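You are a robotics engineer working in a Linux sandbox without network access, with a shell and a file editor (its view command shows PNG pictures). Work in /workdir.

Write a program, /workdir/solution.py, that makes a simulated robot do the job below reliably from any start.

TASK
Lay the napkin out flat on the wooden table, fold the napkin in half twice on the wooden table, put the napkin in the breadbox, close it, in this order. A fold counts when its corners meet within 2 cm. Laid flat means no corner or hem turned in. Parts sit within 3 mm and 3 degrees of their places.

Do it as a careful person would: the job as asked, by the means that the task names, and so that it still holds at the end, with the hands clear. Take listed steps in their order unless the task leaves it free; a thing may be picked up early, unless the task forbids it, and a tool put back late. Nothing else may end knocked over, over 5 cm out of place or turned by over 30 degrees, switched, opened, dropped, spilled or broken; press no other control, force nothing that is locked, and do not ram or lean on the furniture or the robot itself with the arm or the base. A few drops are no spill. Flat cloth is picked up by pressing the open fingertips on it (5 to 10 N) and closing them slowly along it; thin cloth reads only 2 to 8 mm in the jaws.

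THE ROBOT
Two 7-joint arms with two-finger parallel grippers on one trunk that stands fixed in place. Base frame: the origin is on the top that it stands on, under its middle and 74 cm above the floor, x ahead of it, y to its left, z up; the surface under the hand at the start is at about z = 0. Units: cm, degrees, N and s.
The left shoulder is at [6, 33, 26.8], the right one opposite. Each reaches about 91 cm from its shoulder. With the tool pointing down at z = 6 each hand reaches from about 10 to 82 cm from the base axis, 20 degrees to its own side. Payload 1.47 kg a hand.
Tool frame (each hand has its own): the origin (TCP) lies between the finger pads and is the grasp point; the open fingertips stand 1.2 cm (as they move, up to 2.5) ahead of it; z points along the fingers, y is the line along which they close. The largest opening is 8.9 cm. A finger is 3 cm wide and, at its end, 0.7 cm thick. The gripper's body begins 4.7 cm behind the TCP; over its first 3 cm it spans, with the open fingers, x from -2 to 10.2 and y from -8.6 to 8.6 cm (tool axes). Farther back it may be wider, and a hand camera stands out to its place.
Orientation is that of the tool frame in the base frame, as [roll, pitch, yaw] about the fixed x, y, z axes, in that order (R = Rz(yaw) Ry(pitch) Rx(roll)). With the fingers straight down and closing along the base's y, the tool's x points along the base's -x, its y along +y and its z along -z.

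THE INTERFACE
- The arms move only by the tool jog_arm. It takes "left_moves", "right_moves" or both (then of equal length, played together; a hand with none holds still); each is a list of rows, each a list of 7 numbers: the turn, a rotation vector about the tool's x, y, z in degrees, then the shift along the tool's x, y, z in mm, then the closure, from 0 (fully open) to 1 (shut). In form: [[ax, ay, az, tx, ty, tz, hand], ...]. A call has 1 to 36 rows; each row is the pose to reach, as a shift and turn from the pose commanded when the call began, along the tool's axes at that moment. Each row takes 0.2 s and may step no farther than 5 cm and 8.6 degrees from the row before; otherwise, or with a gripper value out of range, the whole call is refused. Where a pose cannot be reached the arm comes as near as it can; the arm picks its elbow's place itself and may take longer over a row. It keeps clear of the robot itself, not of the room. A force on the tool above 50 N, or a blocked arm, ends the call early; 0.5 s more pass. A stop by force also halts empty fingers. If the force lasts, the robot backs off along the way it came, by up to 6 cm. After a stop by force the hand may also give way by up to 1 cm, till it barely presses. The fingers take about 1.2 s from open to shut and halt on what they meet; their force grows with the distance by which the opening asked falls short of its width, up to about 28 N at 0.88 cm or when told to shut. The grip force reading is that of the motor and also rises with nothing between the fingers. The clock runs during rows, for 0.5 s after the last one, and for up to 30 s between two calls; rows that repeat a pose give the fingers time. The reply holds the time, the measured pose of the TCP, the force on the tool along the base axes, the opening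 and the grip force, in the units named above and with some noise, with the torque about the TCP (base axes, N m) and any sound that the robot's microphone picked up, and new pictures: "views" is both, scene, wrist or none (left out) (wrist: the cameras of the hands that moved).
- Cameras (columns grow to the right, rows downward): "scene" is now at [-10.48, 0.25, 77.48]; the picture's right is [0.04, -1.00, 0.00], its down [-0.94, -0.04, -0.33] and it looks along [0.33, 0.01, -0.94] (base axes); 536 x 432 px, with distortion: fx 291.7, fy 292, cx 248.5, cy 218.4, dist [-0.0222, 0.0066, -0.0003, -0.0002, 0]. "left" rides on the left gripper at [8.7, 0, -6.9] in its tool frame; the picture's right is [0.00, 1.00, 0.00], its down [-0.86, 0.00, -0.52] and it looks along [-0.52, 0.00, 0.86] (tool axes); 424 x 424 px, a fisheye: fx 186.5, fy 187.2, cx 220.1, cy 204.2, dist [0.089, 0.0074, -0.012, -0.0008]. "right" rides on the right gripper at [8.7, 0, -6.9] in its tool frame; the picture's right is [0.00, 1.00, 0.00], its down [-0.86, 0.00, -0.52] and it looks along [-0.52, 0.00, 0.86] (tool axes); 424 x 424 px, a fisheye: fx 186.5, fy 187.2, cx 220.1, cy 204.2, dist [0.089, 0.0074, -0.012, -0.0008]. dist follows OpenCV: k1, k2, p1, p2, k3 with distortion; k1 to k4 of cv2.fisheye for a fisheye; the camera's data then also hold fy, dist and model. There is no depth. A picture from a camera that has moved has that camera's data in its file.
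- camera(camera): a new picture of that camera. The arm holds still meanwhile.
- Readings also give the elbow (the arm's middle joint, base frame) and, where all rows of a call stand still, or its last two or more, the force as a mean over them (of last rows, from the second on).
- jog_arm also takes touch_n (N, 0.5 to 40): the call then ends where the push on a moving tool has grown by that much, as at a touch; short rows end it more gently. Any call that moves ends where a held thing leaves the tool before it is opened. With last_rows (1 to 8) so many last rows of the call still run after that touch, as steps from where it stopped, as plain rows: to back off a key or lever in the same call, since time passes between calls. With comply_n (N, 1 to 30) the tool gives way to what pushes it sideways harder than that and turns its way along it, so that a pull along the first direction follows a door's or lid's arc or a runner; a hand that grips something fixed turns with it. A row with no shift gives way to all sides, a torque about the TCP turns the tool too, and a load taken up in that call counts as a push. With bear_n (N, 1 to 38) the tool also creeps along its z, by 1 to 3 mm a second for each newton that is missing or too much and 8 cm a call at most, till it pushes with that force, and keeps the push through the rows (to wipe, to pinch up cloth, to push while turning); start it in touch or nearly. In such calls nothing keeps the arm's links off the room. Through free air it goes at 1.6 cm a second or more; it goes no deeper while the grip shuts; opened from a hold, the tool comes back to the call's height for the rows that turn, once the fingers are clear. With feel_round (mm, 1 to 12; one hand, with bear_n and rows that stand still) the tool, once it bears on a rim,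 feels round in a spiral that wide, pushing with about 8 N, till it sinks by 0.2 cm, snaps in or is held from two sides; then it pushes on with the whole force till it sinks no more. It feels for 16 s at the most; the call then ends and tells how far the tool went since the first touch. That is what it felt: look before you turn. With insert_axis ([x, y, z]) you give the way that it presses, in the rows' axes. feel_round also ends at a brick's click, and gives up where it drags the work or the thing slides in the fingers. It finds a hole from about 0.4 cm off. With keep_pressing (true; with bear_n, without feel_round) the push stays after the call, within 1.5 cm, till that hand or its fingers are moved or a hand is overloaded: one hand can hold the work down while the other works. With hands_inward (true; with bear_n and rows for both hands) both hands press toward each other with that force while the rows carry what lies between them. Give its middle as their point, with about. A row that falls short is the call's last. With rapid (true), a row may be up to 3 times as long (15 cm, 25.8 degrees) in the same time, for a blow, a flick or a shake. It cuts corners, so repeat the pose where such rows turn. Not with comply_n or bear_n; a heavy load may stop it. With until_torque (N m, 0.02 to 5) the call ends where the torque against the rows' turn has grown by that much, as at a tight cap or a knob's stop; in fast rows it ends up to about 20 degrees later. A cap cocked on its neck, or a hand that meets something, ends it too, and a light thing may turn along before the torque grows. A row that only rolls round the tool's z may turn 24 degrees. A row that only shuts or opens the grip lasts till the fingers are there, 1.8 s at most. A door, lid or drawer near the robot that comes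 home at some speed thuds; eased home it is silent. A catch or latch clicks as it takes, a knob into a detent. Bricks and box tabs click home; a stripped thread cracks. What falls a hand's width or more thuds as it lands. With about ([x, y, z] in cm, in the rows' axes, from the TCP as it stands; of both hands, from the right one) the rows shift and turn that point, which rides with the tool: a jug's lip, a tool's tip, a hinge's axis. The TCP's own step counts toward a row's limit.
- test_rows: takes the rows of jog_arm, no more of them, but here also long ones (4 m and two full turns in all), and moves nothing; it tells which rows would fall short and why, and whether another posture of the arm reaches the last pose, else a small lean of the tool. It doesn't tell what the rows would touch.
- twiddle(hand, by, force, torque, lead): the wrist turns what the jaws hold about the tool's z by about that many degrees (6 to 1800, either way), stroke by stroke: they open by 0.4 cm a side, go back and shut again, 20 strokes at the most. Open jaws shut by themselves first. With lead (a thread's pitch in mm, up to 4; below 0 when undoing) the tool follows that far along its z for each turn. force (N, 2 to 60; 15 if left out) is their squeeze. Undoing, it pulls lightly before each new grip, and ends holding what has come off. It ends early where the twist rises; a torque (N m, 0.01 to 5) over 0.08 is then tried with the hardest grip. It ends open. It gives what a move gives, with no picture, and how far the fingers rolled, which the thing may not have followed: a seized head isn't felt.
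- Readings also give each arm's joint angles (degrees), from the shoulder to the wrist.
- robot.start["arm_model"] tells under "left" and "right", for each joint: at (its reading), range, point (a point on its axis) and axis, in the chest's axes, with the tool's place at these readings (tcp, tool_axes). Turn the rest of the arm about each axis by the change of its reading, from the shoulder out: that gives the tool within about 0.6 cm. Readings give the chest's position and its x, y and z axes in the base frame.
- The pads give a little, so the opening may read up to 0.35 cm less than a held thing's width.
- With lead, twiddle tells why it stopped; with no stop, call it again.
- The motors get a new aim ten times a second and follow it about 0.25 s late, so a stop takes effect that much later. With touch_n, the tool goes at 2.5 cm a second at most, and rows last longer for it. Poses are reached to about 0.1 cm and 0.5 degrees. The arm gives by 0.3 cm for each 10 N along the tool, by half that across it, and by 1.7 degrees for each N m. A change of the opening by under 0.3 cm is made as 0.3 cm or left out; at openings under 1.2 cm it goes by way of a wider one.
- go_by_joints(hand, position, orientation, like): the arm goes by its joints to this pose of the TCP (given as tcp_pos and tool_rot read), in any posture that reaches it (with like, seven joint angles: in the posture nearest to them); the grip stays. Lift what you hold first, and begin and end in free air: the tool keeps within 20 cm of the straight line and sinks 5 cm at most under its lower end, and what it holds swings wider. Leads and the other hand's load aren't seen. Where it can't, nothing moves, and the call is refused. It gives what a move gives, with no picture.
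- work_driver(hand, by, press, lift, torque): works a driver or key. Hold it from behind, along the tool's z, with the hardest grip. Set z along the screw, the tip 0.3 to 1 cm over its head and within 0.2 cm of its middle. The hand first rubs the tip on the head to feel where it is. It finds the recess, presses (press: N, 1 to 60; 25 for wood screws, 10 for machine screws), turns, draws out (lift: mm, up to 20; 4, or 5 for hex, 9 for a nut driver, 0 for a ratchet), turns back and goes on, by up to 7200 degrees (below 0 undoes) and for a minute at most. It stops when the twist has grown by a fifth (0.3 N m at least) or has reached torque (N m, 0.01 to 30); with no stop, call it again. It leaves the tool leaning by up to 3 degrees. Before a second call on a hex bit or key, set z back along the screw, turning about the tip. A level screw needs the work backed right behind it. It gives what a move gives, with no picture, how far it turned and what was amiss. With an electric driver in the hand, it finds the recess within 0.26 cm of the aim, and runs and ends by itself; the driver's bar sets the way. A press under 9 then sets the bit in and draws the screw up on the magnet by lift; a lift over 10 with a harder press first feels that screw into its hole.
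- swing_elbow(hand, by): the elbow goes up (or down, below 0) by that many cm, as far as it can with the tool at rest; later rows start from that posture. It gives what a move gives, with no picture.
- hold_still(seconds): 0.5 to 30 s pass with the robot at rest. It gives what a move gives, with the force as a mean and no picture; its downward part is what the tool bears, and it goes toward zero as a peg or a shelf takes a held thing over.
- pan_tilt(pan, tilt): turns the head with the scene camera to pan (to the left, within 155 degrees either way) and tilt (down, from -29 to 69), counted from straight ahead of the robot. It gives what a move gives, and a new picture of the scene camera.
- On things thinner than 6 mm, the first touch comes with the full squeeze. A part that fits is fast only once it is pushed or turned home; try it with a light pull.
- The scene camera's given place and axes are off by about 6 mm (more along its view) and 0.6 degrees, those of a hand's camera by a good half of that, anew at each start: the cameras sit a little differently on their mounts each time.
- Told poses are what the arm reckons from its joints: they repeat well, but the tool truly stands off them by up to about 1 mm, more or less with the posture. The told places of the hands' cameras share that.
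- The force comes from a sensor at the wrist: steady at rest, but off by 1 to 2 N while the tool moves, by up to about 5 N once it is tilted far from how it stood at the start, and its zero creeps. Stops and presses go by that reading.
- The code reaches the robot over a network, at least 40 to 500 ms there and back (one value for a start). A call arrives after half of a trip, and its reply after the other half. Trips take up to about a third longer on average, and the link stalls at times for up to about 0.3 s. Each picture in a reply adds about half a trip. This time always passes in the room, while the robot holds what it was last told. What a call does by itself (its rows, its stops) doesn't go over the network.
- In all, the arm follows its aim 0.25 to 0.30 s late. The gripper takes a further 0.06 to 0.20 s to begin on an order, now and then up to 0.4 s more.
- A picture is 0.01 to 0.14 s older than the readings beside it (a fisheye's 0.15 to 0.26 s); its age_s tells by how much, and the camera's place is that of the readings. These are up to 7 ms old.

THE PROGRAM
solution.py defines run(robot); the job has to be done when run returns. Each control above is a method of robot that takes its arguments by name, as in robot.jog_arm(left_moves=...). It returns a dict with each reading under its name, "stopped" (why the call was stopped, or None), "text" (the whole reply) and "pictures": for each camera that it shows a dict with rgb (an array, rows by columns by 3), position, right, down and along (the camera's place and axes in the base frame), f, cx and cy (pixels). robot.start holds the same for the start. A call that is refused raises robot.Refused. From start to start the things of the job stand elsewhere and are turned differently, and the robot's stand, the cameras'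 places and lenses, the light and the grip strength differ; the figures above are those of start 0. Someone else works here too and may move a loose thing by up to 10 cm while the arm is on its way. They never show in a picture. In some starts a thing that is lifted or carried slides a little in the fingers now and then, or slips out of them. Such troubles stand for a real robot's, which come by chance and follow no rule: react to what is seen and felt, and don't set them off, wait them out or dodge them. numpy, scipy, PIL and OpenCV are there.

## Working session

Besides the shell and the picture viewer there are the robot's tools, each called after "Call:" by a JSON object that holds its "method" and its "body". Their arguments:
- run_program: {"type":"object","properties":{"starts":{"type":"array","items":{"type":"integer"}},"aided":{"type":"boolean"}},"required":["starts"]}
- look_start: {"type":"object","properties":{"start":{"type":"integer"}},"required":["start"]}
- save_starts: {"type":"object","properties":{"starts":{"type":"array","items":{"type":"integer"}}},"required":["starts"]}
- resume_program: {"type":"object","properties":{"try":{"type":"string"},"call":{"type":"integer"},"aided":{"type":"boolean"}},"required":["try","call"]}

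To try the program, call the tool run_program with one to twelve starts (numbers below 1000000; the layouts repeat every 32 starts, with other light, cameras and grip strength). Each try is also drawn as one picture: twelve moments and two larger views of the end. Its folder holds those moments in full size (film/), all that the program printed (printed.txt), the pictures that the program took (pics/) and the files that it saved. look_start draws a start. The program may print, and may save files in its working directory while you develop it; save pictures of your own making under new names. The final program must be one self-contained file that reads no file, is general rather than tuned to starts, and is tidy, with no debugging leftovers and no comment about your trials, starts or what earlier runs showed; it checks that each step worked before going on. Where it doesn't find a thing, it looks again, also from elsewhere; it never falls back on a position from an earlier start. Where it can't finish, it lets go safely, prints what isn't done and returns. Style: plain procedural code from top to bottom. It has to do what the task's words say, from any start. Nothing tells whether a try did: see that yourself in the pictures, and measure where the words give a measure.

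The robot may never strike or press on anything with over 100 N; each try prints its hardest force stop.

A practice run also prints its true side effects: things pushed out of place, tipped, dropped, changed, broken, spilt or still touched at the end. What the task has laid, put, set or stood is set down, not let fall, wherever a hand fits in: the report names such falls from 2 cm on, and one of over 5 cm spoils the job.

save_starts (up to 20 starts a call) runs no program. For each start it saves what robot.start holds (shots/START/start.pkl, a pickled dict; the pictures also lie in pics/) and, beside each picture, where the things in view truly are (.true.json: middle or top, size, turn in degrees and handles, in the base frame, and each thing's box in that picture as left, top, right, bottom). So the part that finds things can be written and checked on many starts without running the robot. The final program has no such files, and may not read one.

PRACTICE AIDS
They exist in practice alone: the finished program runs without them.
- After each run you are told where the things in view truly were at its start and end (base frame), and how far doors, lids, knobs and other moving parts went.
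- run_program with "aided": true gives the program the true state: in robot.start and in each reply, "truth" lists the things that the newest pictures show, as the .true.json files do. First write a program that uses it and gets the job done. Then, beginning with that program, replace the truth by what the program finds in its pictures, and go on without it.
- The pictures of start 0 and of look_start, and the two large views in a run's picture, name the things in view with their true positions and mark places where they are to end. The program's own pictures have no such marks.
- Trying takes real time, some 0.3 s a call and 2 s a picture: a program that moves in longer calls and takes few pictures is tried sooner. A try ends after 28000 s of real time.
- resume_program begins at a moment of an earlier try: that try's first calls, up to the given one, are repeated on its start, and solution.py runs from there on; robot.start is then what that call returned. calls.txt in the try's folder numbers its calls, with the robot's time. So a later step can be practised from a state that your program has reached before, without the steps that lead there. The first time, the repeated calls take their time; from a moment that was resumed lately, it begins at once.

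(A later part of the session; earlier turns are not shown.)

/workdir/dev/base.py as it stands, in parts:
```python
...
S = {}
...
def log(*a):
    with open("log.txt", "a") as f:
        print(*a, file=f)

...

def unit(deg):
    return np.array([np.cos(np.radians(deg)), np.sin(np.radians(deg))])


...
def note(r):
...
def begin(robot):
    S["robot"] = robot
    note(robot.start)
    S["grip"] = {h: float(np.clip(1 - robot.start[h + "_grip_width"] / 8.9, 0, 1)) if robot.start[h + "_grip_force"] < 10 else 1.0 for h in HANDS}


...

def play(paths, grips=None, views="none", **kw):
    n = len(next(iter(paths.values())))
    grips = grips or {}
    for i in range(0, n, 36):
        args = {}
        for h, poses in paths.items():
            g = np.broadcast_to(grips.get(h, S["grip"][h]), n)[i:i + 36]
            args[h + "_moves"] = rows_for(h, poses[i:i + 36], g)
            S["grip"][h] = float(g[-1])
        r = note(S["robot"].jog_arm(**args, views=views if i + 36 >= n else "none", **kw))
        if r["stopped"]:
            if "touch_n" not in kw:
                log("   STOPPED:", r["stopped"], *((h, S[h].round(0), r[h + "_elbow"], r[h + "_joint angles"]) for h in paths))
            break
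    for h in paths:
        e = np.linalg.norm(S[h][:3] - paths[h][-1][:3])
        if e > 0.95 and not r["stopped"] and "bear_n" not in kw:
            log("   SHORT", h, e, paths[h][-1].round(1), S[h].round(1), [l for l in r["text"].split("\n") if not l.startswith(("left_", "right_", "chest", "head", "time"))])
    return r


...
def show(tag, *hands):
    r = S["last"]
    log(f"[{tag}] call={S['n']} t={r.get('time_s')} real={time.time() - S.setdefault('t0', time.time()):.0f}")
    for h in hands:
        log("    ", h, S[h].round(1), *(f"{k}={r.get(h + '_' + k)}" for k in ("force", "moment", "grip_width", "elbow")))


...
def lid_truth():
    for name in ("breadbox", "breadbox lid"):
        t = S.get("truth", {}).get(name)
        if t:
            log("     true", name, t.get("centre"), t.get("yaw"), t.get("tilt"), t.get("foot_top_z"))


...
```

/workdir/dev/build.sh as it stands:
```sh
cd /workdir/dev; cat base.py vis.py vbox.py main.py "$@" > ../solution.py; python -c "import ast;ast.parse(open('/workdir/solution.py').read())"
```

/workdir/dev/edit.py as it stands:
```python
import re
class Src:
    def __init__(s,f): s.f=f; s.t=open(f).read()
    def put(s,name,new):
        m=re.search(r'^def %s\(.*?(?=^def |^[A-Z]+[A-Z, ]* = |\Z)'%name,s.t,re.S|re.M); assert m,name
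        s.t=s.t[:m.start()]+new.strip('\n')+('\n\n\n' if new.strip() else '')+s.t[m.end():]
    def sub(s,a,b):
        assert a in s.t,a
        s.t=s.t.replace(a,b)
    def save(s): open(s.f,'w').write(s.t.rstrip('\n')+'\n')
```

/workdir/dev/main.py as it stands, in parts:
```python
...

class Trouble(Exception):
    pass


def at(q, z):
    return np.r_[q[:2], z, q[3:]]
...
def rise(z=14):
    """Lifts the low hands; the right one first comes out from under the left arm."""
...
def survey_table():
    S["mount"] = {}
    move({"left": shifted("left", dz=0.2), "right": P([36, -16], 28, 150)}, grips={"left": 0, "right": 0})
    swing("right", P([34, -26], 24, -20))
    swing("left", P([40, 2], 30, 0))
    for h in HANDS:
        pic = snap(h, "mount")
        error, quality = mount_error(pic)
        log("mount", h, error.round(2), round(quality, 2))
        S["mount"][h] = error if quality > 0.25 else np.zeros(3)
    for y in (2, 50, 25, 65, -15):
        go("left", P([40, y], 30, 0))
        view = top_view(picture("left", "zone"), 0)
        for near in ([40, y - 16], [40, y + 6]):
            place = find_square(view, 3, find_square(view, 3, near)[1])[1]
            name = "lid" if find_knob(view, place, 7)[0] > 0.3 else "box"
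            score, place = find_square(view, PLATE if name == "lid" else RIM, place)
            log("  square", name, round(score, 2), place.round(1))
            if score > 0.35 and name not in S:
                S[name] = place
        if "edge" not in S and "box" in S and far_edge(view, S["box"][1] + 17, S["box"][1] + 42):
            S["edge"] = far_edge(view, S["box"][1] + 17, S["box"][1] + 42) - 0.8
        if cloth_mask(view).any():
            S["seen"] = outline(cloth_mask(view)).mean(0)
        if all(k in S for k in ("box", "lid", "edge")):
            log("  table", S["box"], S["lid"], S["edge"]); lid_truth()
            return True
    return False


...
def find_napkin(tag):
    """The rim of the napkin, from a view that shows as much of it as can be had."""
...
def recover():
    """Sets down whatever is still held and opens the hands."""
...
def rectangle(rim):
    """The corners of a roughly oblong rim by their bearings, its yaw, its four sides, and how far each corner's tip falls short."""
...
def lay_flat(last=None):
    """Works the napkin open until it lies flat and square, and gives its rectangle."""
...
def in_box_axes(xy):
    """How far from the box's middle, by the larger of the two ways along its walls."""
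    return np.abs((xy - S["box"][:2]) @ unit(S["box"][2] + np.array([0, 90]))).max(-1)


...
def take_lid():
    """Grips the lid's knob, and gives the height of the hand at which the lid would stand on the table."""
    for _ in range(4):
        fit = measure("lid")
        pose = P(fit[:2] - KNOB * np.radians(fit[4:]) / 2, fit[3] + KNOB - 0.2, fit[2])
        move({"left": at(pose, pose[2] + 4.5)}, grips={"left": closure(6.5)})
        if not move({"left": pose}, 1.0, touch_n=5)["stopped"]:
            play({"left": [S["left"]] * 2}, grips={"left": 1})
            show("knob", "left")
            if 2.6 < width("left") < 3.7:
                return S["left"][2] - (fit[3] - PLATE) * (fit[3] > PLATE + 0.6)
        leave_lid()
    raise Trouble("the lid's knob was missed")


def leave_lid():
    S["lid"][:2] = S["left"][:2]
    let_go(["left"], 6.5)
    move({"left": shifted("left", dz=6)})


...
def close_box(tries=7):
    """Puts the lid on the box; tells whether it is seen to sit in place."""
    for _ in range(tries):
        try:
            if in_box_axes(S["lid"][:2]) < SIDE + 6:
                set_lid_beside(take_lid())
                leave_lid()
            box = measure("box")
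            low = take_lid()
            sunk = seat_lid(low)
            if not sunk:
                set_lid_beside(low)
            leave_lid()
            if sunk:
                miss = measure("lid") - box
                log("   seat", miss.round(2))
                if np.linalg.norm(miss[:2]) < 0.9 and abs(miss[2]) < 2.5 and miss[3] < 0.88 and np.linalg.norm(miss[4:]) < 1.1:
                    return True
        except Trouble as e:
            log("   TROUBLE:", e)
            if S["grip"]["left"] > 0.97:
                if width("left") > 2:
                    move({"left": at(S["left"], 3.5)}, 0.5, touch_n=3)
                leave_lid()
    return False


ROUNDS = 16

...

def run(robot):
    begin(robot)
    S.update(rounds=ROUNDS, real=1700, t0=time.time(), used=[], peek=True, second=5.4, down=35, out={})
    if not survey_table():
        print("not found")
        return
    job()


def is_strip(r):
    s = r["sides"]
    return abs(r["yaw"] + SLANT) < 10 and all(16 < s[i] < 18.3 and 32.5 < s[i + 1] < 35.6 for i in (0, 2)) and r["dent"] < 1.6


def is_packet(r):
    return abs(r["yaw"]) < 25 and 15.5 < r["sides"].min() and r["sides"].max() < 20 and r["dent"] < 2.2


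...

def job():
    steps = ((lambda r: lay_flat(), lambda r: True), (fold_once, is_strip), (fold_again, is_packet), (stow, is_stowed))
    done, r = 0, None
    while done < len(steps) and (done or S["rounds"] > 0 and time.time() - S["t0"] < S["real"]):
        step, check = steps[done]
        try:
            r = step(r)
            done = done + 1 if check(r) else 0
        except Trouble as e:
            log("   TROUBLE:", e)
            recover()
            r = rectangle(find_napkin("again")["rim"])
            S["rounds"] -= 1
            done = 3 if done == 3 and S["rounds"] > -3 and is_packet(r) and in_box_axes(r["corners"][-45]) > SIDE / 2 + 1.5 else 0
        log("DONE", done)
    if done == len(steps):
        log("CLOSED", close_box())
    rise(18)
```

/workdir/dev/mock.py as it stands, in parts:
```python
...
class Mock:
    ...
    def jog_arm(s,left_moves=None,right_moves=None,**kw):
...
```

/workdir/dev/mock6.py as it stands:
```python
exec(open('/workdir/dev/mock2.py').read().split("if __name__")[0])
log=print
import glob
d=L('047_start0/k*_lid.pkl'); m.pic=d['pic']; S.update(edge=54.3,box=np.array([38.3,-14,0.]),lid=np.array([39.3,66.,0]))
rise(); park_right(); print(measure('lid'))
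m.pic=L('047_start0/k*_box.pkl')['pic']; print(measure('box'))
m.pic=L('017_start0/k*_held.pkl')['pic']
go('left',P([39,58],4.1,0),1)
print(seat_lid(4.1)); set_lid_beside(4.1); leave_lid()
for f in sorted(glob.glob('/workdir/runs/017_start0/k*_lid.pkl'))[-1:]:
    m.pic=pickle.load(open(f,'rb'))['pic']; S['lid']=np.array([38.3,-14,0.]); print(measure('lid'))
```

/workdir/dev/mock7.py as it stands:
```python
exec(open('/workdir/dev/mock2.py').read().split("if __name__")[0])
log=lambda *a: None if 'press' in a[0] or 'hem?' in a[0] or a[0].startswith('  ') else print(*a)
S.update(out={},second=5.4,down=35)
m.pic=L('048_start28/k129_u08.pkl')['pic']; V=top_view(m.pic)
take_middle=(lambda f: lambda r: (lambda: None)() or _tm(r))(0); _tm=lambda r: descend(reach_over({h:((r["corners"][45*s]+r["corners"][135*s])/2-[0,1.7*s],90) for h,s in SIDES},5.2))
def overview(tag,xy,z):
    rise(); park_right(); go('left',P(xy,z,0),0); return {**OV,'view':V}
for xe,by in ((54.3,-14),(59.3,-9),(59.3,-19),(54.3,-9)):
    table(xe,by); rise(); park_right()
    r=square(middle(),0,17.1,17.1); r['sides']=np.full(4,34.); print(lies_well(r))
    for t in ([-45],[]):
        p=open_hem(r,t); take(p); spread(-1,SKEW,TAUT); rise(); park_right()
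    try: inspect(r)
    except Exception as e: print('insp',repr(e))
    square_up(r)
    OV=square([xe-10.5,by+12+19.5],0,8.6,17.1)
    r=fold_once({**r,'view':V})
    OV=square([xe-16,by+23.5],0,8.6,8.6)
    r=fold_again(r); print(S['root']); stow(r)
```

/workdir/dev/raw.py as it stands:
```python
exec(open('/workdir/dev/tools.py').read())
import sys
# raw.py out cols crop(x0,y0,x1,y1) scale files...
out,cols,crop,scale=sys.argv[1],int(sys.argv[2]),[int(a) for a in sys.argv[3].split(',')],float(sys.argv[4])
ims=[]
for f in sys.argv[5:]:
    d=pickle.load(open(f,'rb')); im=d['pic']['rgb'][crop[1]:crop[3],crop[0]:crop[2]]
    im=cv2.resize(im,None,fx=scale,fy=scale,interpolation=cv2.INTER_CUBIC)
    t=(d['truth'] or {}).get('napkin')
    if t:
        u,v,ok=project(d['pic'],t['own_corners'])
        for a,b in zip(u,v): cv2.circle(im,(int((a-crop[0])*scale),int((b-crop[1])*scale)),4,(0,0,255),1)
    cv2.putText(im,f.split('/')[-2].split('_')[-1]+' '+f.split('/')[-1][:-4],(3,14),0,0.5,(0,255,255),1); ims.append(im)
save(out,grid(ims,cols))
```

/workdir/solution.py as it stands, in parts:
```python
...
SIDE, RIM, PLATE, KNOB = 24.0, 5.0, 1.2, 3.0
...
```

```bash
cd /workdir/runs; d=$(ls -d 053*); grep -v "^     left\|^     right\|true bread" $d/log.txt | cut -c1-200; cd ..; python dev/raw.py /tmp/a.png 4 0,0,424,424 1 runs/053_start0/k*_Aend.pkl runs/053_start0/k*_B[phd].pkl runs/053_start0/k*_Bend.pkl runs/053_start0/k*_C[phd].pkl runs/053_start0/k*_Cend.pkl
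```

```text
[u] call=3 t=421.5 real=7
     napkin [[19.6, 14.7, 0.1], [19.8, 48.8, 0.1], [54.1, 49.3, 0.1], [53.5, 15.6, 0.3]] 1.0 0.7 apart [33.7 33.9 34.1 34.3 47.3 48.9]
   rect {45: [53.8, 48.9], 135: [19.4, 49.4], -135: [19.6, 15.2], -45: [53.5, 15.1]} yaw 0 sides [34.4 34.2 33.9 33.8] short [ 0.6  0.9 -0.2  0.6] area 1156 dent 0.5
   aim left -0.3 [37.18 47.43]
   aim right -0.01 [36.85 16.86]
  == true hover left w 5.21 off -0.53 long 34.3 k +0.3 | right w 5.15 off +0.11 long 33.9 k +0.7 |
     press left 0.87 z 2.39 right 0.35 z 2.38
     press left -0.11 z 2.36 right -0.10 z 2.38
[gathered] call=13 t=443.6 real=64
   servo moved [-1.4   1.93] amp [0.1  0.09] [0.09 0.08]
   servo moved [-2.23  2.41] amp [0.13 0.12] [0.11 0.09]
  == misses [0.27 0.09]
  == true pinched left w 0.2 off +0.34 long 30.8 k +1.2 | right w 0.2 off +0.23 long 29.2 k +1.5 |
  == Ah call 17 w 0.2 0.2 k0 [55.1  3.3  1.2] rel0 [[2.0, 33.8, 0.2], [2.0, 34.9, 0.0], [2.6, 0.9, 0.3]] top 18.3 max 35.0
  == Ad call 19 w 0.2 0.2 k0 [34.1  4.1  0.1] rel0 [[19.9, 28.1, 0.0], [20.3, 28.6, 0.0], [0.8, 0.7, 0.0]] top 2.2 max 35.1
[Aend] call=25 t=467.8 real=189
     napkin [[34.0, 4.1, 0.1], [54.0, 32.2, 0.1], [54.4, 32.7, 0.1], [34.8, 4.8, 0.1]] 0.51 1.0 apart [ 0.6  1.1 33.5 34.1 34.5 35.1]
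   rect {45: [54.1, 32.3], 135: [40.0, 42.0], -135: [20.4, 14.1], -45: [34.4, 4.1]} yaw -35 sides [17.  34.2 17.2 34.4] short [0.4 0.  0.  0.4] area 585 dent 0.5
  == Ae call 25 w 8.88 8.85 k0 [34.   4.1  0.1] rel0 [[20.0, 28.1, 0.0], [20.4, 28.6, 0.0], [0.8, 0.7, 0.0]] top 1.0 max 35.1
strip True
   spots {'left': array([31.56716891, 27.0139846 ]), 'right': array([42.81245461, 19.14892344])} -35.0
     press left -0.25 z 2.39 right -0.56 z 2.58
     press left -0.21 z 2.39 right -0.30 z 2.56
[gathered] call=34 t=488.2 real=266
   servo moved [-0.86  1.06] amp [0.11 0.1 ] [0.1  0.09]
   servo moved [-0.89  1.26] amp [0.1  0.09] [0.1  0.09]
  == true hover w 5.4 5.35 off [-0.03 -0.83] along [-1.6 -1.7 -1.8 -1.9] across [ 16.  -16.1 -16.6  15. ]
     press left -0.50 z 2.37 right -0.57 z 2.57
     press left 0.12 z 2.37 right 0.13 z 2.56
[gathered] call=43 t=509.5 real=372
   servo moved [-3.11  2.93] amp [0.11 0.1 ] [0.1  0.08]
   servo moved [-3.2  3.1] amp [0.1  0.09] [0.07 0.07]
  == misses {'left': np.float64(-0.09), 'right': np.float64(-0.05)}
  == true pinched w 0.28 0.76 off [ 0.13 -0.68] along [-1.9 -1.9 -2.  -2. ] across [ 14.1 -13.8 -14.4  13. ]
  == Bp call 45 w 0.28 0.76 k0 [36.7  6.9  0.1] rel0 [[15.6, 23.1, 0.0], [16.0, 23.5, 0.0], [0.7, 0.8, 0.0]] top 3.2 max 28.4
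  == Bh call 47 w 0.28 0.36 k0 [57.5  8.2  1. ] rel0 [[1.1, 0.2, 0.6], [1.4, -0.4, 0.4], [-1.0, -0.1, 1.4]] top 18.8 max 2.6
  == Bd call 49 w 0.28 0.36 k0 [52.   8.   0.1] rel0 [[-0.3, -0.2, 0.1], [0.0, -0.7, 0.1], [-1.5, -0.6, 0.0]] top 3.8 max 1.6
  == Bl call 52 w 2.97 2.97 k0 [52.1  8.   0.1] rel0 [[-0.3, -0.2, 0.1], [0.0, -0.7, 0.1], [-1.5, -0.6, 0.0]] top 1.5 max 1.6
[Bend] call=58 t=535.4 real=512
     napkin [[52.1, 8.0, 0.1], [51.8, 7.8, 0.2], [52.1, 7.3, 0.2], [50.6, 7.4, 0.1]] 0.25 1.5 apart [0.4 0.6 0.7 1.3 1.5 1.6]
   rect {45: [51.9, 24.4], 135: [34.4, 24.4], -135: [34.4, 7.2], -45: [51.8, 7.2]} yaw 0 sides [17.5 17.2 17.4 17.2] short [-0.1  0.  -0.2  0.4] area 302 dent 0.2
  == Be call 58 w 8.88 8.88 k0 [52.1  8.   0.1] rel0 [[-0.3, -0.2, 0.1], [0.0, -0.7, 0.1], [-1.5, -0.6, 0.0]] top 1.5 max 1.6
   root 13.92
packet True
     press left 1.20 z 2.28 right -0.75 z 2.45
     press left 0.63 z 2.24 right -0.34 z 2.42
     press left 0.42 z 2.24 right -0.21 z 2.42
[gathered] call=68 t=556.2 real=594
  == Cp call 69 w 0.31 0.73 k0 [52.5  8.3  0.1] rel0 [[-0.2, -0.1, 0.2], [-0.7, -1.2, 0.1], [-1.5, -0.6, 0.0]] top 2.2 max 1.6
  == Ch call 71 w 0.28 0.56 k0 [ 56.6 -21.2   0.1] rel0 [[0.8, 1.2, 0.4], [0.5, 0.1, 1.3], [-0.5, 0.2, 0.6]] top 18.2 max 1.7
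  == Cd call 73 w 0.28 0.59 k0 [ 48.8 -20.8   0.8] rel0 [[-0.3, 0.4, 0.1], [-0.7, -0.5, 0.3], [-0.3, 0.0, -0.1]] top 3.5 max 1.0
  == Ce call 80 w 8.88 8.85 k0 [ 48.8 -20.8   0.8] rel0 [[-0.3, 0.5, 0.1], [-0.7, -0.5, 0.2], [-0.3, 0.0, -0.1]] top 2.4 max 1.1
   rect {45: [47.3, -3.4], 135: [30.1, -5.1], -135: [31.5, -22.4], -45: [48.9, -21.1]} yaw 5 sides [17.3 17.3 17.5 17.7] short [0.1 0.2 0.5 0.4] area 305 dent 0.4
stowed True
```

View /tmp/a.png

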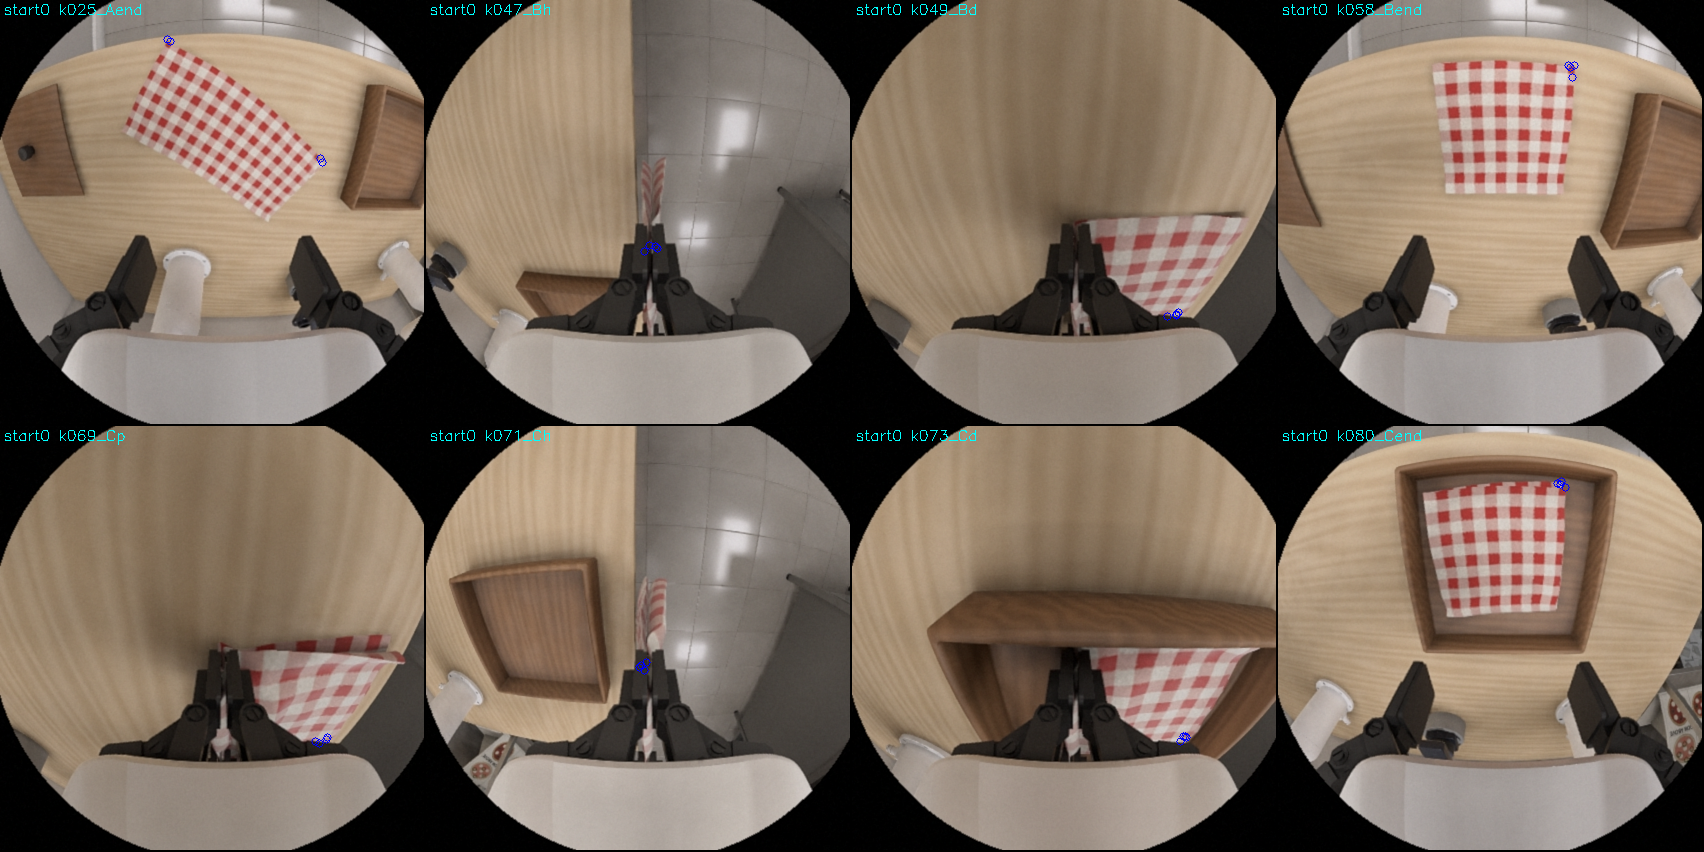

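```bash
cd /workdir/dev; python - <<'E'
from edit import Src
s=Src('main.py')
s.sub('''class Trouble(Exception):
    pass


''','')
s.put('run','''def run(robot):
    begin(robot)
    S.update(rounds=ROUNDS, real=2100, t0=time.time(), used=[], peek=True, second=5.4, down=35, out={}, done=0)
    try:
        survey_table()
        job()
    except Trouble as e:
        log("GAVE UP", e)
        print(f"Stopped, because {e}. Not done: {', '.join(STEPS[S['done']:])}.")
    try:
        recover()
        rise(18)
    except Trouble as e:
        print(f"The hands may not be clear, because {e}.")
    show("end")
''')
s.put('job','''def job():
    """Does the steps in their order and checks each; a fold that came out badly is opened and made anew."""
    steps = ((lambda r: lay_flat(), lies_open), (fold_once, is_strip), (fold_again, is_packet), (stow, is_stowed))
    r = None
    while S["done"] < len(steps):
        step, check = steps[S["done"]]
        try:
            r = step(r)
            S["done"] = S["done"] + 1 if check(r) else 0
        except Trouble as e:
            log("   TROUBLE:", e)
            if S["done"] == 0:
                raise
            recover()
            S["rounds"] -= 1
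            r = rectangle(find_napkin("again")["rim"])
            if not (S["done"] == 3 and S["rounds"] > -3 and is_packet(r) and in_box_axes(r["corners"][-45]) > SIDE / 2 + 1.5):
                S["done"] = 0
        log("DONE", S["done"])
    close_box()
    log("CLOSED")
''')
s.sub('''(lambda r: lay_flat(), lies_open)''','''(lambda r: lay_flat(), bool)''')
s.sub('''            log("  table", S["box"], S["lid"], S["edge"]); lid_truth()
            return True
    return False''','''            log("  table", S["box"], S["lid"], S["edge"]); lid_truth()
            return
    raise Trouble("the box, its lid or the table's edge was not found")''')
s.sub('''"""Puts the lid on the box; tells whether it is seen to sit in place."""''','''"""Puts the lid on the box, until it is seen to sit in place."""''')
s.sub('''np.linalg.norm(miss[4:]) < 1.1:
                    return True''','''np.linalg.norm(miss[4:]) < 1.1:
                    return''')
s.sub('''                leave_lid()
    return False''','''                leave_lid()
    raise Trouble("the lid would not sit on the box")''')
s.sub("ROUNDS = 16",'ROUNDS = 20\nSTEPS = ("laying the napkin flat", "the first fold", "the second fold", "putting it in the breadbox", "closing the breadbox")')
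s.save()
s=Src('base.py')
s.sub('''def unit(deg):''','''class Trouble(Exception):
    pass


def unit(deg):''')
s.sub('''        r = note(S["robot"].jog_arm(**args, views=views if i + 36 >= n else "none", **kw))
''','''        try:
            r = note(S["robot"].jog_arm(**args, views="none", **kw))
        except S["robot"].Refused as e:
            raise Trouble(f"a move was refused ({e})")
''')
s.sub('def play(paths, grips=None, views="none", **kw):','def play(paths, grips=None, **kw):')
s.save()
E
grep -n "def recover" -A 9 main.py; grep -n "views" main.py base.py; cd /tmp/m; python /workdir/dev/mock7.py 2>&1 | tail -3 | cut -c1-200;  python /workdir/dev/mock6.py 2>&1 | tail -2 | cut -c1-200; cd /workdir/dev; sh build.sh; python -m pyflakes ../solution.py 2>&1 | head
```

```text
277:def recover():
278-    """Sets down whatever is still held and opens the hands."""
279-    try:
280-        set_down()
281-    except Trouble:
282-        pass
283-    let_go(HANDS)
284-
285-
286-def set_down():
base.py:90:            r = note(S["robot"].jog_arm(**args, views="none", **kw))
   gathered ([37.0, 23.0, 3.0, -180.0, -0.0, -0.0], -161) ([51.0, 23.0, 3.0, -0.0, -3.0, 0.0], -51)
9.099999997004566
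   gathered ([38.0, 21.0, 3.0, 90.0, -3.0, 0.0], 110) ([38.0, 8.0, 3.0, -90.0, -3.0, -8.0], -142)
   measure lid 0.79 0.55 [ 38.1 -14.2   0. ] [ 38.21 -14.16  -0.09   5.66  -0.42  -0.42]
[ 38.2082788  -14.15751434  -0.09100737   5.66255311  -0.42068613  -0.42426401]
python3.13: No module named pyflakes
```

Call:
{"method": "run_program", "body": {"starts": [0,8,12,13,14,15,16,18,19,20,21,22], "aided": true}}

```text
start 0: the program ran to its end; ended at 600 s after 271 calls; force stops 0; side effects: none; picture: runs/054_start0/film.png
truly, at the start (base frame, cm): napkin middle [7.6, 58.5, 1.8], its own corners [[5.6, 62.8, 0.1], [13.8, 66.0, 1.2], [14.9, 55.0, 0.4], [-1.5, 51.3, 0.1]], 27% lying open; wooden table top [15.3, 16.0, 0.0], turned -90.0 degrees; breadbox inside top [38.3, -14.0, 0.6], turned 90.0 degrees; breadbox lid middle [39.3, 58.0, 2.1], turned 90.0 degrees; breadbox middle [38.3, -14.0, 2.5], turned 90.0 degrees
truly, at the end (base frame, cm): wooden table top [15.3, 16.0, 0.0], turned -90.0 degrees; breadbox lid middle [38.2, -14.0, 6.5], turned 90.0 degrees; breadbox middle [38.3, -14.1, 2.5], turned 90.0 degrees

start 8: the program ran to its end; ended at 524 s after 246 calls; force stops 0; side effects: none; picture: runs/054_start8/film.png
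truly, at the start (base frame, cm): napkin middle [15.6, 60.9, 1.7], its own corners [[13.1, 63.4, 0.1], [19.9, 69.5, 0.8], [25.3, 55.9, 0.1], [6.4, 52.1, 0.1]], 29% lying open; wooden table top [20.3, 21.0, 0.0], turned -90.0 degrees; breadbox inside top [43.3, -9.0, 0.6], turned 90.0 degrees; breadbox lid middle [44.3, 63.0, 2.1], turned 90.0 degrees; breadbox middle [43.3, -9.0, 2.5], turned 90.0 degrees
truly, at the end (base frame, cm): wooden table top [20.3, 21.0, 0.0], turned -90.0 degrees; breadbox lid middle [43.3, -8.7, 6.5], turned 90.0 degrees; breadbox middle [43.2, -8.9, 2.5], turned 90.0 degrees

start 12: the program ran to its end; ended at 504 s after 251 calls; force stops 0; side effects: none; picture: runs/054_start12/film.png
truly, at the start (base frame, cm): napkin middle [14.1, 61.1, 2.0], its own corners [[10.5, 64.6, 0.1], [19.4, 68.9, 0.4], [20.7, 56.6, 0.1], [2.4, 54.4, 0.2]], 25% lying open; wooden table top [20.3, 21.0, 0.0], turned -90.0 degrees; breadbox inside top [43.3, -9.0, 0.6], turned 90.0 degrees; breadbox lid middle [44.3, 63.0, 2.1], turned 90.0 degrees; breadbox middle [43.3, -9.0, 2.5], turned 90.0 degrees
truly, at the end (base frame, cm): napkin middle [39.8, 27.1, 0.3], its own corners [[36.2, 8.2, 0.1], [34.5, 18.1, 0.1], [56.1, 36.4, 0.3], [55.7, 36.0, 0.4]], 48% lying open; wooden table top [20.3, 21.0, 0.0], turned -90.0 degrees; breadbox inside top [43.3, -9.0, 0.6], turned 90.0 degrees; breadbox lid middle [44.3, 63.0, 2.1], turned 90.0 degrees; breadbox middle [43.3, -9.0, 2.5], turned 90.0 degrees
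Stopped, because the napkin would not lie flat. Not done: laying the napkin flat, the first fold, the second fold, putting it in the breadbox, closing the breadbox.

start 13: the program ran to its end; ended at 469 s after 231 calls; force stops 0; side effects: none; picture: runs/054_start13/film.png
truly, at the start (base frame, cm): napkin middle [14.5, 60.0, 2.0], its own corners [[11.3, 63.0, 0.1], [18.8, 68.9, 0.1], [21.8, 60.1, 0.1], [8.9, 51.7, 0.1]], 22% lying open; wooden table top [20.3, 16.0, 0.0], turned -90.0 degrees; breadbox inside top [43.3, -14.0, 0.6], turned 90.0 degrees; breadbox lid middle [44.3, 58.0, 2.1], turned 90.0 degrees; breadbox middle [43.3, -14.0, 2.5], turned 90.0 degrees
truly, at the end (base frame, cm): napkin middle [42.2, 25.2, 0.1], its own corners [[24.8, 7.7, 0.1], [24.6, 42.0, 0.1], [59.2, 42.6, 0.1], [57.5, 10.2, 1.0]], 99% lying open; wooden table top [20.3, 16.0, 0.0], turned -90.0 degrees; breadbox inside top [43.3, -14.0, 0.6], turned 90.0 degrees; breadbox lid middle [44.3, 58.0, 2.1], turned 90.0 degrees; breadbox middle [43.3, -14.0, 2.5], turned 90.0 degrees
Stopped, because the napkin would not lie flat. Not done: laying the napkin flat, the first fold, the second fold, putting it in the breadbox, closing the breadbox.

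start 14: the program ran to its end; ended at 465 s after 232 calls; force stops 0; side effects: none; picture: runs/054_start14/film.png
truly, at the start (base frame, cm): napkin middle [10.2, 51.8, 2.0], its own corners [[5.7, 55.5, 0.1], [15.2, 59.0, 0.6], [15.6, 43.3, 0.1], [2.4, 44.3, 0.1]], 21% lying open; wooden table top [15.3, 11.0, 0.0], turned -90.0 degrees; breadbox inside top [38.3, -19.0, 0.6], turned 90.0 degrees; breadbox lid middle [39.3, 53.0, 2.1], turned 90.0 degrees; breadbox middle [38.3, -19.0, 2.5], turned 90.0 degrees
truly, at the end (base frame, cm): wooden table top [15.3, 11.0, 0.0], turned -90.0 degrees; breadbox lid middle [38.3, -19.1, 6.5], turned 90.0 degrees; breadbox middle [38.3, -19.1, 2.5], turned 90.0 degrees

start 15: the program ran to its end; ended at 566 s after 282 calls; force stops 0; side effects: none; picture: runs/054_start15/film.png
truly, at the start (base frame, cm): napkin middle [10.2, 57.0, 1.8], its own corners [[6.9, 60.3, 0.1], [15.3, 65.3, 1.0], [20.1, 52.5, 0.1], [3.6, 47.0, 0.1]], 24% lying open; wooden table top [15.3, 16.0, 0.0], turned -90.0 degrees; breadbox inside top [38.3, -14.0, 0.6], turned 90.0 degrees; breadbox lid middle [39.3, 58.0, 2.1], turned 90.0 degrees; breadbox middle [38.3, -14.0, 2.5], turned 90.0 degrees
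truly, at the end (base frame, cm): wooden table top [15.3, 16.0, 0.0], turned -90.0 degrees; breadbox lid middle [38.4, -13.7, 6.5], turned 90.0 degrees; breadbox middle [38.3, -13.8, 2.5], turned 90.0 degrees

start 16: the program ran to its end; ended at 645 s after 291 calls; force stops 0; side effects: none; picture: runs/054_start16/film.png
truly, at the start (base frame, cm): napkin middle [7.5, 61.0, 2.0], its own corners [[4.6, 64.9, 0.1], [14.2, 67.1, 0.9], [21.3, 54.9, 0.1], [-0.9, 55.6, 0.1]], 26% lying open; wooden table top [15.3, 21.0, 0.0], turned -90.0 degrees; breadbox inside top [38.3, -9.0, 0.6], turned 90.0 degrees; breadbox lid middle [39.3, 63.0, 2.1], turned 90.0 degrees; breadbox middle [38.3, -9.0, 2.5], turned 90.0 degrees
truly, at the end (base frame, cm): napkin middle [39.5, -9.5, 0.9], its own corners [[45.4, -19.8, 0.7], [46.6, -18.9, 0.9], [47.1, -17.3, 0.8], [47.0, -17.0, 1.5]], 27% lying open; wooden table top [15.3, 21.0, 0.0], turned -90.0 degrees; breadbox inside top [38.3, -9.0, 0.6], turned 90.0 degrees; breadbox lid middle [38.5, 26.8, 2.1], turned 90.0 degrees; breadbox middle [38.3, -9.0, 2.5], turned 90.0 degrees
Stopped, because the lid would not sit on the box. Not done: closing the breadbox.

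start 18: the program ran to its end; ended at 410 s after 219 calls; force stops 0; side effects: none; picture: runs/054_start18/film.png
truly, at the start (base frame, cm): napkin middle [18.7, 63.4, 1.8], its own corners [[16.2, 66.3, 0.1], [23.5, 71.9, 0.6], [27.0, 60.1, 0.1], [12.8, 53.8, 0.1]], 20% lying open; wooden table top [20.3, 21.0, 0.0], turned -90.0 degrees; breadbox inside top [43.3, -9.0, 0.6], turned 90.0 degrees; breadbox lid middle [45.9, 60.3, 2.1], turned 90.0 degrees; breadbox middle [43.3, -9.0, 2.5], turned 90.0 degrees
truly, at the end (base frame, cm): wooden table top [20.3, 21.0, 0.0], turned -90.0 degrees; breadbox lid middle [43.3, -9.1, 6.5], turned 90.0 degrees; breadbox middle [43.3, -9.1, 2.5], turned 90.0 degrees

start 19: the program ran to its end; ended at 519 s after 246 calls; force stops 0; side effects: none; picture: runs/054_start19/film.png
truly, at the start (base frame, cm): napkin middle [11.5, 51.6, 1.8], its own corners [[8.5, 54.9, 0.1], [15.2, 60.0, 1.6], [22.0, 45.9, 0.1], [2.5, 44.2, 0.1]], 26% lying open; wooden table top [20.3, 11.0, 0.0], turned -90.0 degrees; breadbox inside top [43.3, -19.0, 0.6], turned 90.0 degrees; breadbox lid middle [44.3, 53.0, 2.1], turned 90.0 degrees; breadbox middle [43.3, -19.0, 2.5], turned 90.0 degrees
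truly, at the end (base frame, cm): napkin middle [32.8, 9.0, 1.1], its own corners [[48.2, 14.6, 0.1], [34.0, 9.0, 1.9], [34.0, -5.5, 0.1], [39.8, 14.1, 0.1]], 32% lying open; wooden table top [20.3, 11.0, 0.0], turned -90.0 degrees; breadbox inside top [43.3, -19.0, 0.6], turned 90.0 degrees; breadbox lid middle [44.3, 58.7, 2.1], turned 90.0 degrees; breadbox middle [43.3, -19.0, 2.5], turned 90.0 degrees
Stopped, because the napkin would not lie flat. Not done: laying the napkin flat, the first fold, the second fold, putting it in the breadbox, closing the breadbox.

start 20: the program ran to its end; ended at 486 s after 243 calls; force stops 0; side effects: none; picture: runs/054_start20/film.png
truly, at the start (base frame, cm): napkin middle [17.1, 55.9, 1.8], its own corners [[14.5, 58.5, 0.1], [21.1, 64.3, 1.2], [27.3, 50.2, 0.1], [9.7, 46.4, 0.1]], 23% lying open; wooden table top [20.3, 21.0, 0.0], turned -90.0 degrees; breadbox inside top [43.3, -9.0, 0.6], turned 90.0 degrees; breadbox lid middle [44.3, 63.0, 2.1], turned 90.0 degrees; breadbox middle [43.3, -9.0, 2.5], turned 90.0 degrees
truly, at the end (base frame, cm): napkin middle [41.9, 25.7, 0.1], its own corners [[59.1, 42.2, 0.1], [26.1, 41.2, 0.1], [24.9, 9.3, 0.6], [58.5, 8.7, 0.1]], 98% lying open; wooden table top [20.3, 21.0, 0.0], turned -90.0 degrees; breadbox inside top [43.3, -9.0, 0.6], turned 90.0 degrees; breadbox lid middle [44.3, 63.0, 2.1], turned 90.0 degrees; breadbox middle [43.3, -9.0, 2.5], turned 90.0 degrees
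Stopped, because the napkin would not lie flat. Not done: laying the napkin flat, the first fold, the second fold, putting it in the breadbox, closing the breadbox.

start 21: the program ran to its end; ended at 523 s after 253 calls; force stops 0; side effects: none; picture: runs/054_start21/film.png
truly, at the start (base frame, cm): napkin middle [7.3, 54.8, 2.0], its own corners [[5.6, 57.8, 0.1], [13.1, 62.3, 0.9], [15.1, 47.9, 0.1], [-5.1, 48.2, 0.1]], 31% lying open; wooden table top [15.3, 11.0, 0.0], turned -90.0 degrees; breadbox inside top [38.3, -19.0, 0.6], turned 90.0 degrees; breadbox lid middle [39.3, 53.0, 2.1], turned 90.0 degrees; breadbox middle [38.3, -19.0, 2.5], turned 90.0 degrees
truly, at the end (base frame, cm): wooden table top [15.3, 11.0, 0.0], turned -90.0 degrees; breadbox lid middle [38.3, -18.6, 6.5], turned 90.0 degrees; breadbox middle [38.2, -18.8, 2.5], turned 90.0 degrees

start 22: the program ran to its end; ended at 456 s after 222 calls; force stops 0; side effects: none; picture: runs/054_start22/film.png
truly, at the start (base frame, cm): napkin middle [18.7, 63.4, 1.8], its own corners [[16.2, 66.3, 0.1], [23.5, 71.9, 0.6], [27.0, 60.1, 0.1], [12.8, 53.8, 0.1]], 20% lying open; wooden table top [20.3, 21.0, 0.0], turned -90.0 degrees; breadbox inside top [43.3, -9.0, 0.6], turned 90.0 degrees; breadbox lid middle [46.3, 63.5, 2.1], turned 2.0 degrees; breadbox middle [43.3, -9.0, 2.5], turned 90.0 degrees
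truly, at the end (base frame, cm): napkin middle [42.0, 25.3, 0.1], its own corners [[25.4, 10.6, 0.1], [58.8, 8.8, 0.2], [58.6, 42.6, 0.3], [27.2, 39.1, 0.1]], 96% lying open; wooden table top [20.3, 21.0, 0.0], turned -90.0 degrees; breadbox inside top [43.3, -9.0, 0.6], turned 90.0 degrees; breadbox lid middle [46.3, 63.5, 2.1], turned 2.0 degrees; breadbox middle [43.3, -9.0, 2.5], turned 90.0 degrees
Stopped, because the napkin would not lie flat. Not done: laying the napkin flat, the first fold, the second fold, putting it in the breadbox, closing the breadbox.
```

```bash
cd /workdir/runs; for d in 054_*; do echo "$d: $(grep -o '^-> [a-z]*\|TROUBLE\|DONE [0-9]\|CLOSED\|GAVE UP\|EMPTY\|STOPPED\|SHORT\|MOVED' $d/log.txt | sed 's/-> //; s/DONE /D/' | tr '\n' ' ')"; done
```

```text
054_start0: drape long spread drape spread spread open D1 D2 D3 D4 CLOSED 
054_start12: drape long spread spread spread open EMPTY spread open D1 D0 TROUBLE GAVE UP 
054_start13: drape spread spread spread open EMPTY open open open TROUBLE GAVE UP 
054_start14: drape drape drape spread spread spread D1 D2 D3 D4 CLOSED 
054_start15: drape drape spread open open open EMPTY D1 D2 D3 D4 STOPPED TROUBLE CLOSED 
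054_start16: drape spread EMPTY spread EMPTY open D1 D2 D3 D4 GAVE UP 
054_start18: drape long EMPTY spread spread EMPTY D1 D2 D3 D4 CLOSED 
054_start19: drape long spread STOPPED TROUBLE drape spread spread spread spread square D1 STOPPED TROUBLE D0 TROUBLE GAVE UP 
054_start20: drape long spread open open open open open TROUBLE GAVE UP 
054_start21: drape spread EMPTY spread EMPTY open open D1 D2 D3 D4 CLOSED 
054_start22: drape long spread open STOPPED TROUBLE drape spread spread EMPTY spread EMPTY open TROUBLE GAVE UP 
054_start8: drape spread spread spread square D1 D2 D3 D4 CLOSED 
```

```bash
cd /workdir/runs; for d in 054_*; do if grep -q "== Ae" $d/log.txt; then echo $d; grep "^   close" $d/log.txt | tail -1 | sed 's/.*flaws/   flaws/'; grep "== \(Ae\|Be\|Ce\)\|== misses" $d/log.txt | sed 's/call [0-9]* //; s/np.float64//g; s/w 8.[0-9]* 8.[0-9]*//; s/k0.*rel0//' | cut -c1-150; grep "== Bp\|== Cp" $d/log.txt | sed 's/call [0-9]* //; s/k0.*//' | tr '\n' ' '; echo; grep -A1 "== Ce" $d/log.txt >/dev/null; grep "rect" $d/log.txt | tail -2 | sed 's/.*yaw/    yaw/'; fi; done; grep -h -A1 "STOPPED" 054_*/log.txt | cut -c1-420
```

```text
054_start0
   flaws [0.44 0.67 0.25 0.24] sides [33.9 34.  34.1 33.8] diag [47.33 47.06]
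  == misses [0.39 0.19]
  == Ae   [[17.9, 29.3, -0.9], [18.6, 28.7, -0.9], [0.2, -0.4, -0.7]] top 1.4 max 34.6
  == misses {'left': (-0.05), 'right': (-0.01)}
  == Be   [[1.1, 0.9, 0.1], [0.9, 0.1, 0.0], [1.4, 0.5, 0.0]] top 2.1 max 1.5
  == Ce   [[-1.0, 0.4, 0.4], [-0.2, -0.2, 0.1], [0.1, -0.1, 0.1]] top 2.4 max 1.2
  == Bp w 0.28 0.81    == Cp w 0.56 0.56  
    yaw 0 sides [17.5 17.1 17.6 17.1] short [ 0.4 -0.  -0.   0.5] area 300 dent 0.4
    yaw 4 sides [17.4 17.1 17.4 17.3] short [0.1 0.2 0.4 0.3] area 300 dent 0.4
054_start12
   flaws [0.39 0.47 0.24 0.33] sides [33.8 33.9 34.2 34. ] diag [47.24 47.46]
  == misses [0.25 0.38]
  == Ae   [[-1.7, 9.9, 0.0], [19.9, 28.2, 0.2], [19.5, 27.8, 0.3]] top 1.9 max 34.5

    yaw 0 sides [33.5 34.2 33.9 34. ] short [0.5 0.8 0.4 0.2] area 1145 dent 0.6
    yaw -34 sides [17.  34.  15.5 34. ] short [0.6 0.7 0.  0.3] area 554 dent 0.5
054_start14
   flaws [ 0.22  0.39  0.57 -0.09] sides [34.3 34.2 33.2 33.9] diag [47.65 47.07]
  == misses [0.34 0.15]
  == Ae   [[-0.2, 1.0, -0.3], [-19.3, -27.9, -0.3], [-19.9, -27.5, 0.9]] top 1.3 max 34.7
  == misses {'left': (0.02), 'right': (-0.29)}
  == Be   [[0.5, 0.2, -0.3], [0.4, 0.4, -0.5], [0.5, 0.5, -0.5]] top 2.2 max 0.9
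  == Ce   [[2.1, 3.3, 1.8], [2.1, 2.7, 1.2], [1.7, 0.5, -0.2]] top 2.7 max 4.3
  == Bp w 0.59 0.73    == Cp w 0.65 1.05  
    yaw -5 sides [16.5 17.2 17.1 17.6] short [0.3 0.2 0.1 0.5] area 291 dent 0.4
    yaw 9 sides [17.3 17.3 18.2 17.7] short [ 0.8 -0.   0.1  1.4] area 304 dent 1.1
054_start15
   flaws [0.41 0.22 0.44 0.46] sides [34.1 33.7 33.7 34.1] diag [46.79 47.54]
  == misses [ 0.16 -0.07]
  == Ae   [[-17.7, -29.2, 0.0], [-16.8, -28.0, 0.0], [-9.4, -0.5, 0.3]] top 2.3 max 34.1
  == misses {'left': (-0.14), 'right': (-0.02)}
  == Be   [[-0.6, -0.2, 0.0], [-0.1, 0.5, 0.0], [1.7, 2.8, 0.0]] top 2.6 max 3.8
  == Ce   [[1.1, 0.6, 0.0], [0.8, 0.9, 0.1], [2.5, 3.6, 0.2]] top 2.5 max 4.4
  == Bp w 0.24 0.65    == Cp w 1.0 0.68  
    yaw 1 sides [18.  17.6 18.6 17.8] short [0.7 1.  0.1 1.2] area 317 dent 1.3
    yaw 1 sides [17.6 17.4 18.2 18. ] short [0.6 0.3 0.2 1.4] area 312 dent 1.2
054_start16
   flaws [0.36 0.41 0.1  0.51] sides [34.1 33.5 34.1 34. ] diag [47.1  47.48]
  == misses [-0.15  0.07]
  == Ae   [[0.2, 0.4, 0.0], [17.7, 29.9, 0.0], [17.1, 29.8, 0.4]] top 2.0 max 34.7
  == misses {'left': (0.03), 'right': (0.4)}
  == Be   [[0.7, 1.1, 0.0], [1.3, 0.7, 0.0], [1.3, 1.1, 0.6]] top 2.0 max 1.8
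  == Ce   [[1.2, 0.9, 0.2], [1.7, 2.5, 0.1], [1.6, 2.8, 0.8]] top 2.6 max 3.3
  == Bp w 0.25 0.68    == Cp w 0.53 0.65  
    yaw 0 sides [17.5 17.3 16.9 17.6] short [0.2 0.6 0.2 0.5] area 298 dent 0.6
    yaw -7 sides [17.7 17.6 17.6 19. ] short [0.7 1.1 1.1 0.8] area 318 dent 0.9
054_start18
   flaws [ 0.52  0.75 -0.02 -0.04] sides [33.7 34.  33.8 33.7] diag [46.84 47.59]
  == misses [0.38 0.41]
  == Ae   [[0.9, -0.1, -0.1], [19.6, 28.0, -0.1], [17.8, 28.7, 0.7]] top 2.2 max 34.2
  == misses {'left': (-0.24), 'right': (-0.43)}
  == Be   [[0.5, 0.0, 0.1], [0.1, -0.3, 0.2], [-0.4, 0.6, 1.2]] top 1.5 max 1.5
  == Ce w 6.44 8.84  [[0.4, 0.0, 0.1], [0.1, -0.2, 0.1], [-2.9, -0.3, 0.9]] top 2.4 max 3.4
  == Bp w 0.36 0.69    == Cp w 0.59 0.53  
    yaw 0 sides [17.2 17.2 17.3 17.2] short [0.2 0.2 0.7 0.5] area 297 dent 0.5
    yaw 4 sides [17.4 17.2 17.5 17.2] short [0.4 0.3 0.5 0.6] area 298 dent 0.4
054_start21
   flaws [0.5  0.25 0.61 0.54] sides [34.  34.2 34.4 33.9] diag [47.28 47.54]
  == misses [-0.28  0.95]
  == Ae   [[18.9, 27.9, 0.0], [19.9, 29.8, -0.2], [3.6, -0.2, -0.1]] top 1.5 max 35.8
  == misses {'left': (-0.01), 'right': (-0.0)}
  == Be   [[1.0, 0.1, 0.6], [2.6, -1.3, 0.0], [-0.4, -2.4, 0.0]] top 1.8 max 3.2
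  == Ce   [[-1.4, 0.2, 0.3], [0.6, -2.2, 0.9], [-1.5, -2.9, 0.0]] top 2.6 max 3.3
  == Bp w 0.31 0.39    == Cp w 0.31 0.92  
    yaw 0 sides [18.1 17.6 18.6 18. ] short [0.5 0.8 1.  0.7] area 318 dent 1.2
    yaw 4 sides [17.7 17.8 17.9 18.3] short [0.  0.9 1.1 0.3] area 315 dent 0.9
054_start8
   flaws [0.49 0.21 0.2  0.74] sides [33.9 33.9 33.8 34.1] diag [47.15 47.17]
  == misses [0.33 0.13]
  == Ae   [[-0.5, 0.7, 0.4], [-17.7, -28.7, 0.1], [-18.1, -29.2, 0.0]] top 1.6 max 34.7
  == misses {'left': (0.13), 'right': (0.35)}
  == Be   [[0.1, 0.3, 0.6], [-1.4, -0.9, -0.4], [0.2, 0.0, -0.1]] top 2.1 max 2.2
  == Ce   [[-0.5, 0.4, 0.7], [0.4, 0.0, -0.4], [0.4, -0.4, -0.1]] top 2.1 max 1.5
  == Bp w 0.44 0.36    == Cp w 0.32 1.12  
    yaw 0 sides [17.4 17.3 17.5 17.4] short [0.2 0.1 0.4 0.5] area 303 dent 0.4
    yaw 3 sides [17.3 17.3 17.2 17.4] short [0.3 0.6 0.4 0.2] area 299 dent 0.4
   STOPPED: stopped in row 24 (left hand): the held thing left the tool; the commanded pose is now the measured one ('left', array([38., 10., 11.,  0.,  0., -0.]), [8.08, 29.92, 56.31], [-2.6, -4.4, 37.8, 142.2, 4.0, 41.3, 32.2])
[lost] call=250 t=513.0 real=2277
--
   STOPPED: stopped in row 4 (left hand): the held thing left the tool; the commanded pose is now the measured one ('left', array([ 30.,  40.,   9., -28.,   1.,   0.]), [-5.19, 37.49, 54.01], [9.4, -32.2, -29.6, 168.9, -22.8, 43.1, -27.2]) ('right', array([45., 23.,  8., 78., -2., -3.]), [19.59, -11.69, 42.49], [58.4, 48.0, -4.8, 71.4, 4.7, 56.8, -25.2])
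[lost] call=67 t=140.3 real=869
--
   STOPPED: stopped in row 3 (right hand): the held thing left the tool; the commanded pose is now the measured one ('left', array([41., 42.,  8., 90.,  0., -0.]), [8.99, 33.6, 56.41], [-17.1, -4.3, 3.3, 149.4, 0.1, 35.4, 76.0]) ('right', array([41., 11.,  8., 90.,  1., -0.]), [17.91, -18.68, 50.02], [49.7, 28.5, 1.5, 104.0, -0.3, 47.8, -38.7])
[lost] call=235 t=492.4 real=2124
--
   STOPPED: stopped in row 17 (left hand): the held thing left the tool; the commanded pose is now the measured one ('left', array([  36.,   38.,    7., -140.,   -0.,    0.]), [2.5, 39.71, 55.59], [32.4, -19.8, -46.1, 160.9, -24.4, 35.6, -132.1]) ('right', array([ 36.,  11.,   7., -40.,  -0.,  -0.]), [16.09, -20.2, 51.69], [50.0, 23.1, 5.9, 114.1, -3.4, 42.6, 98.3])
[lost] call=82 t=174.1 real=1293
```

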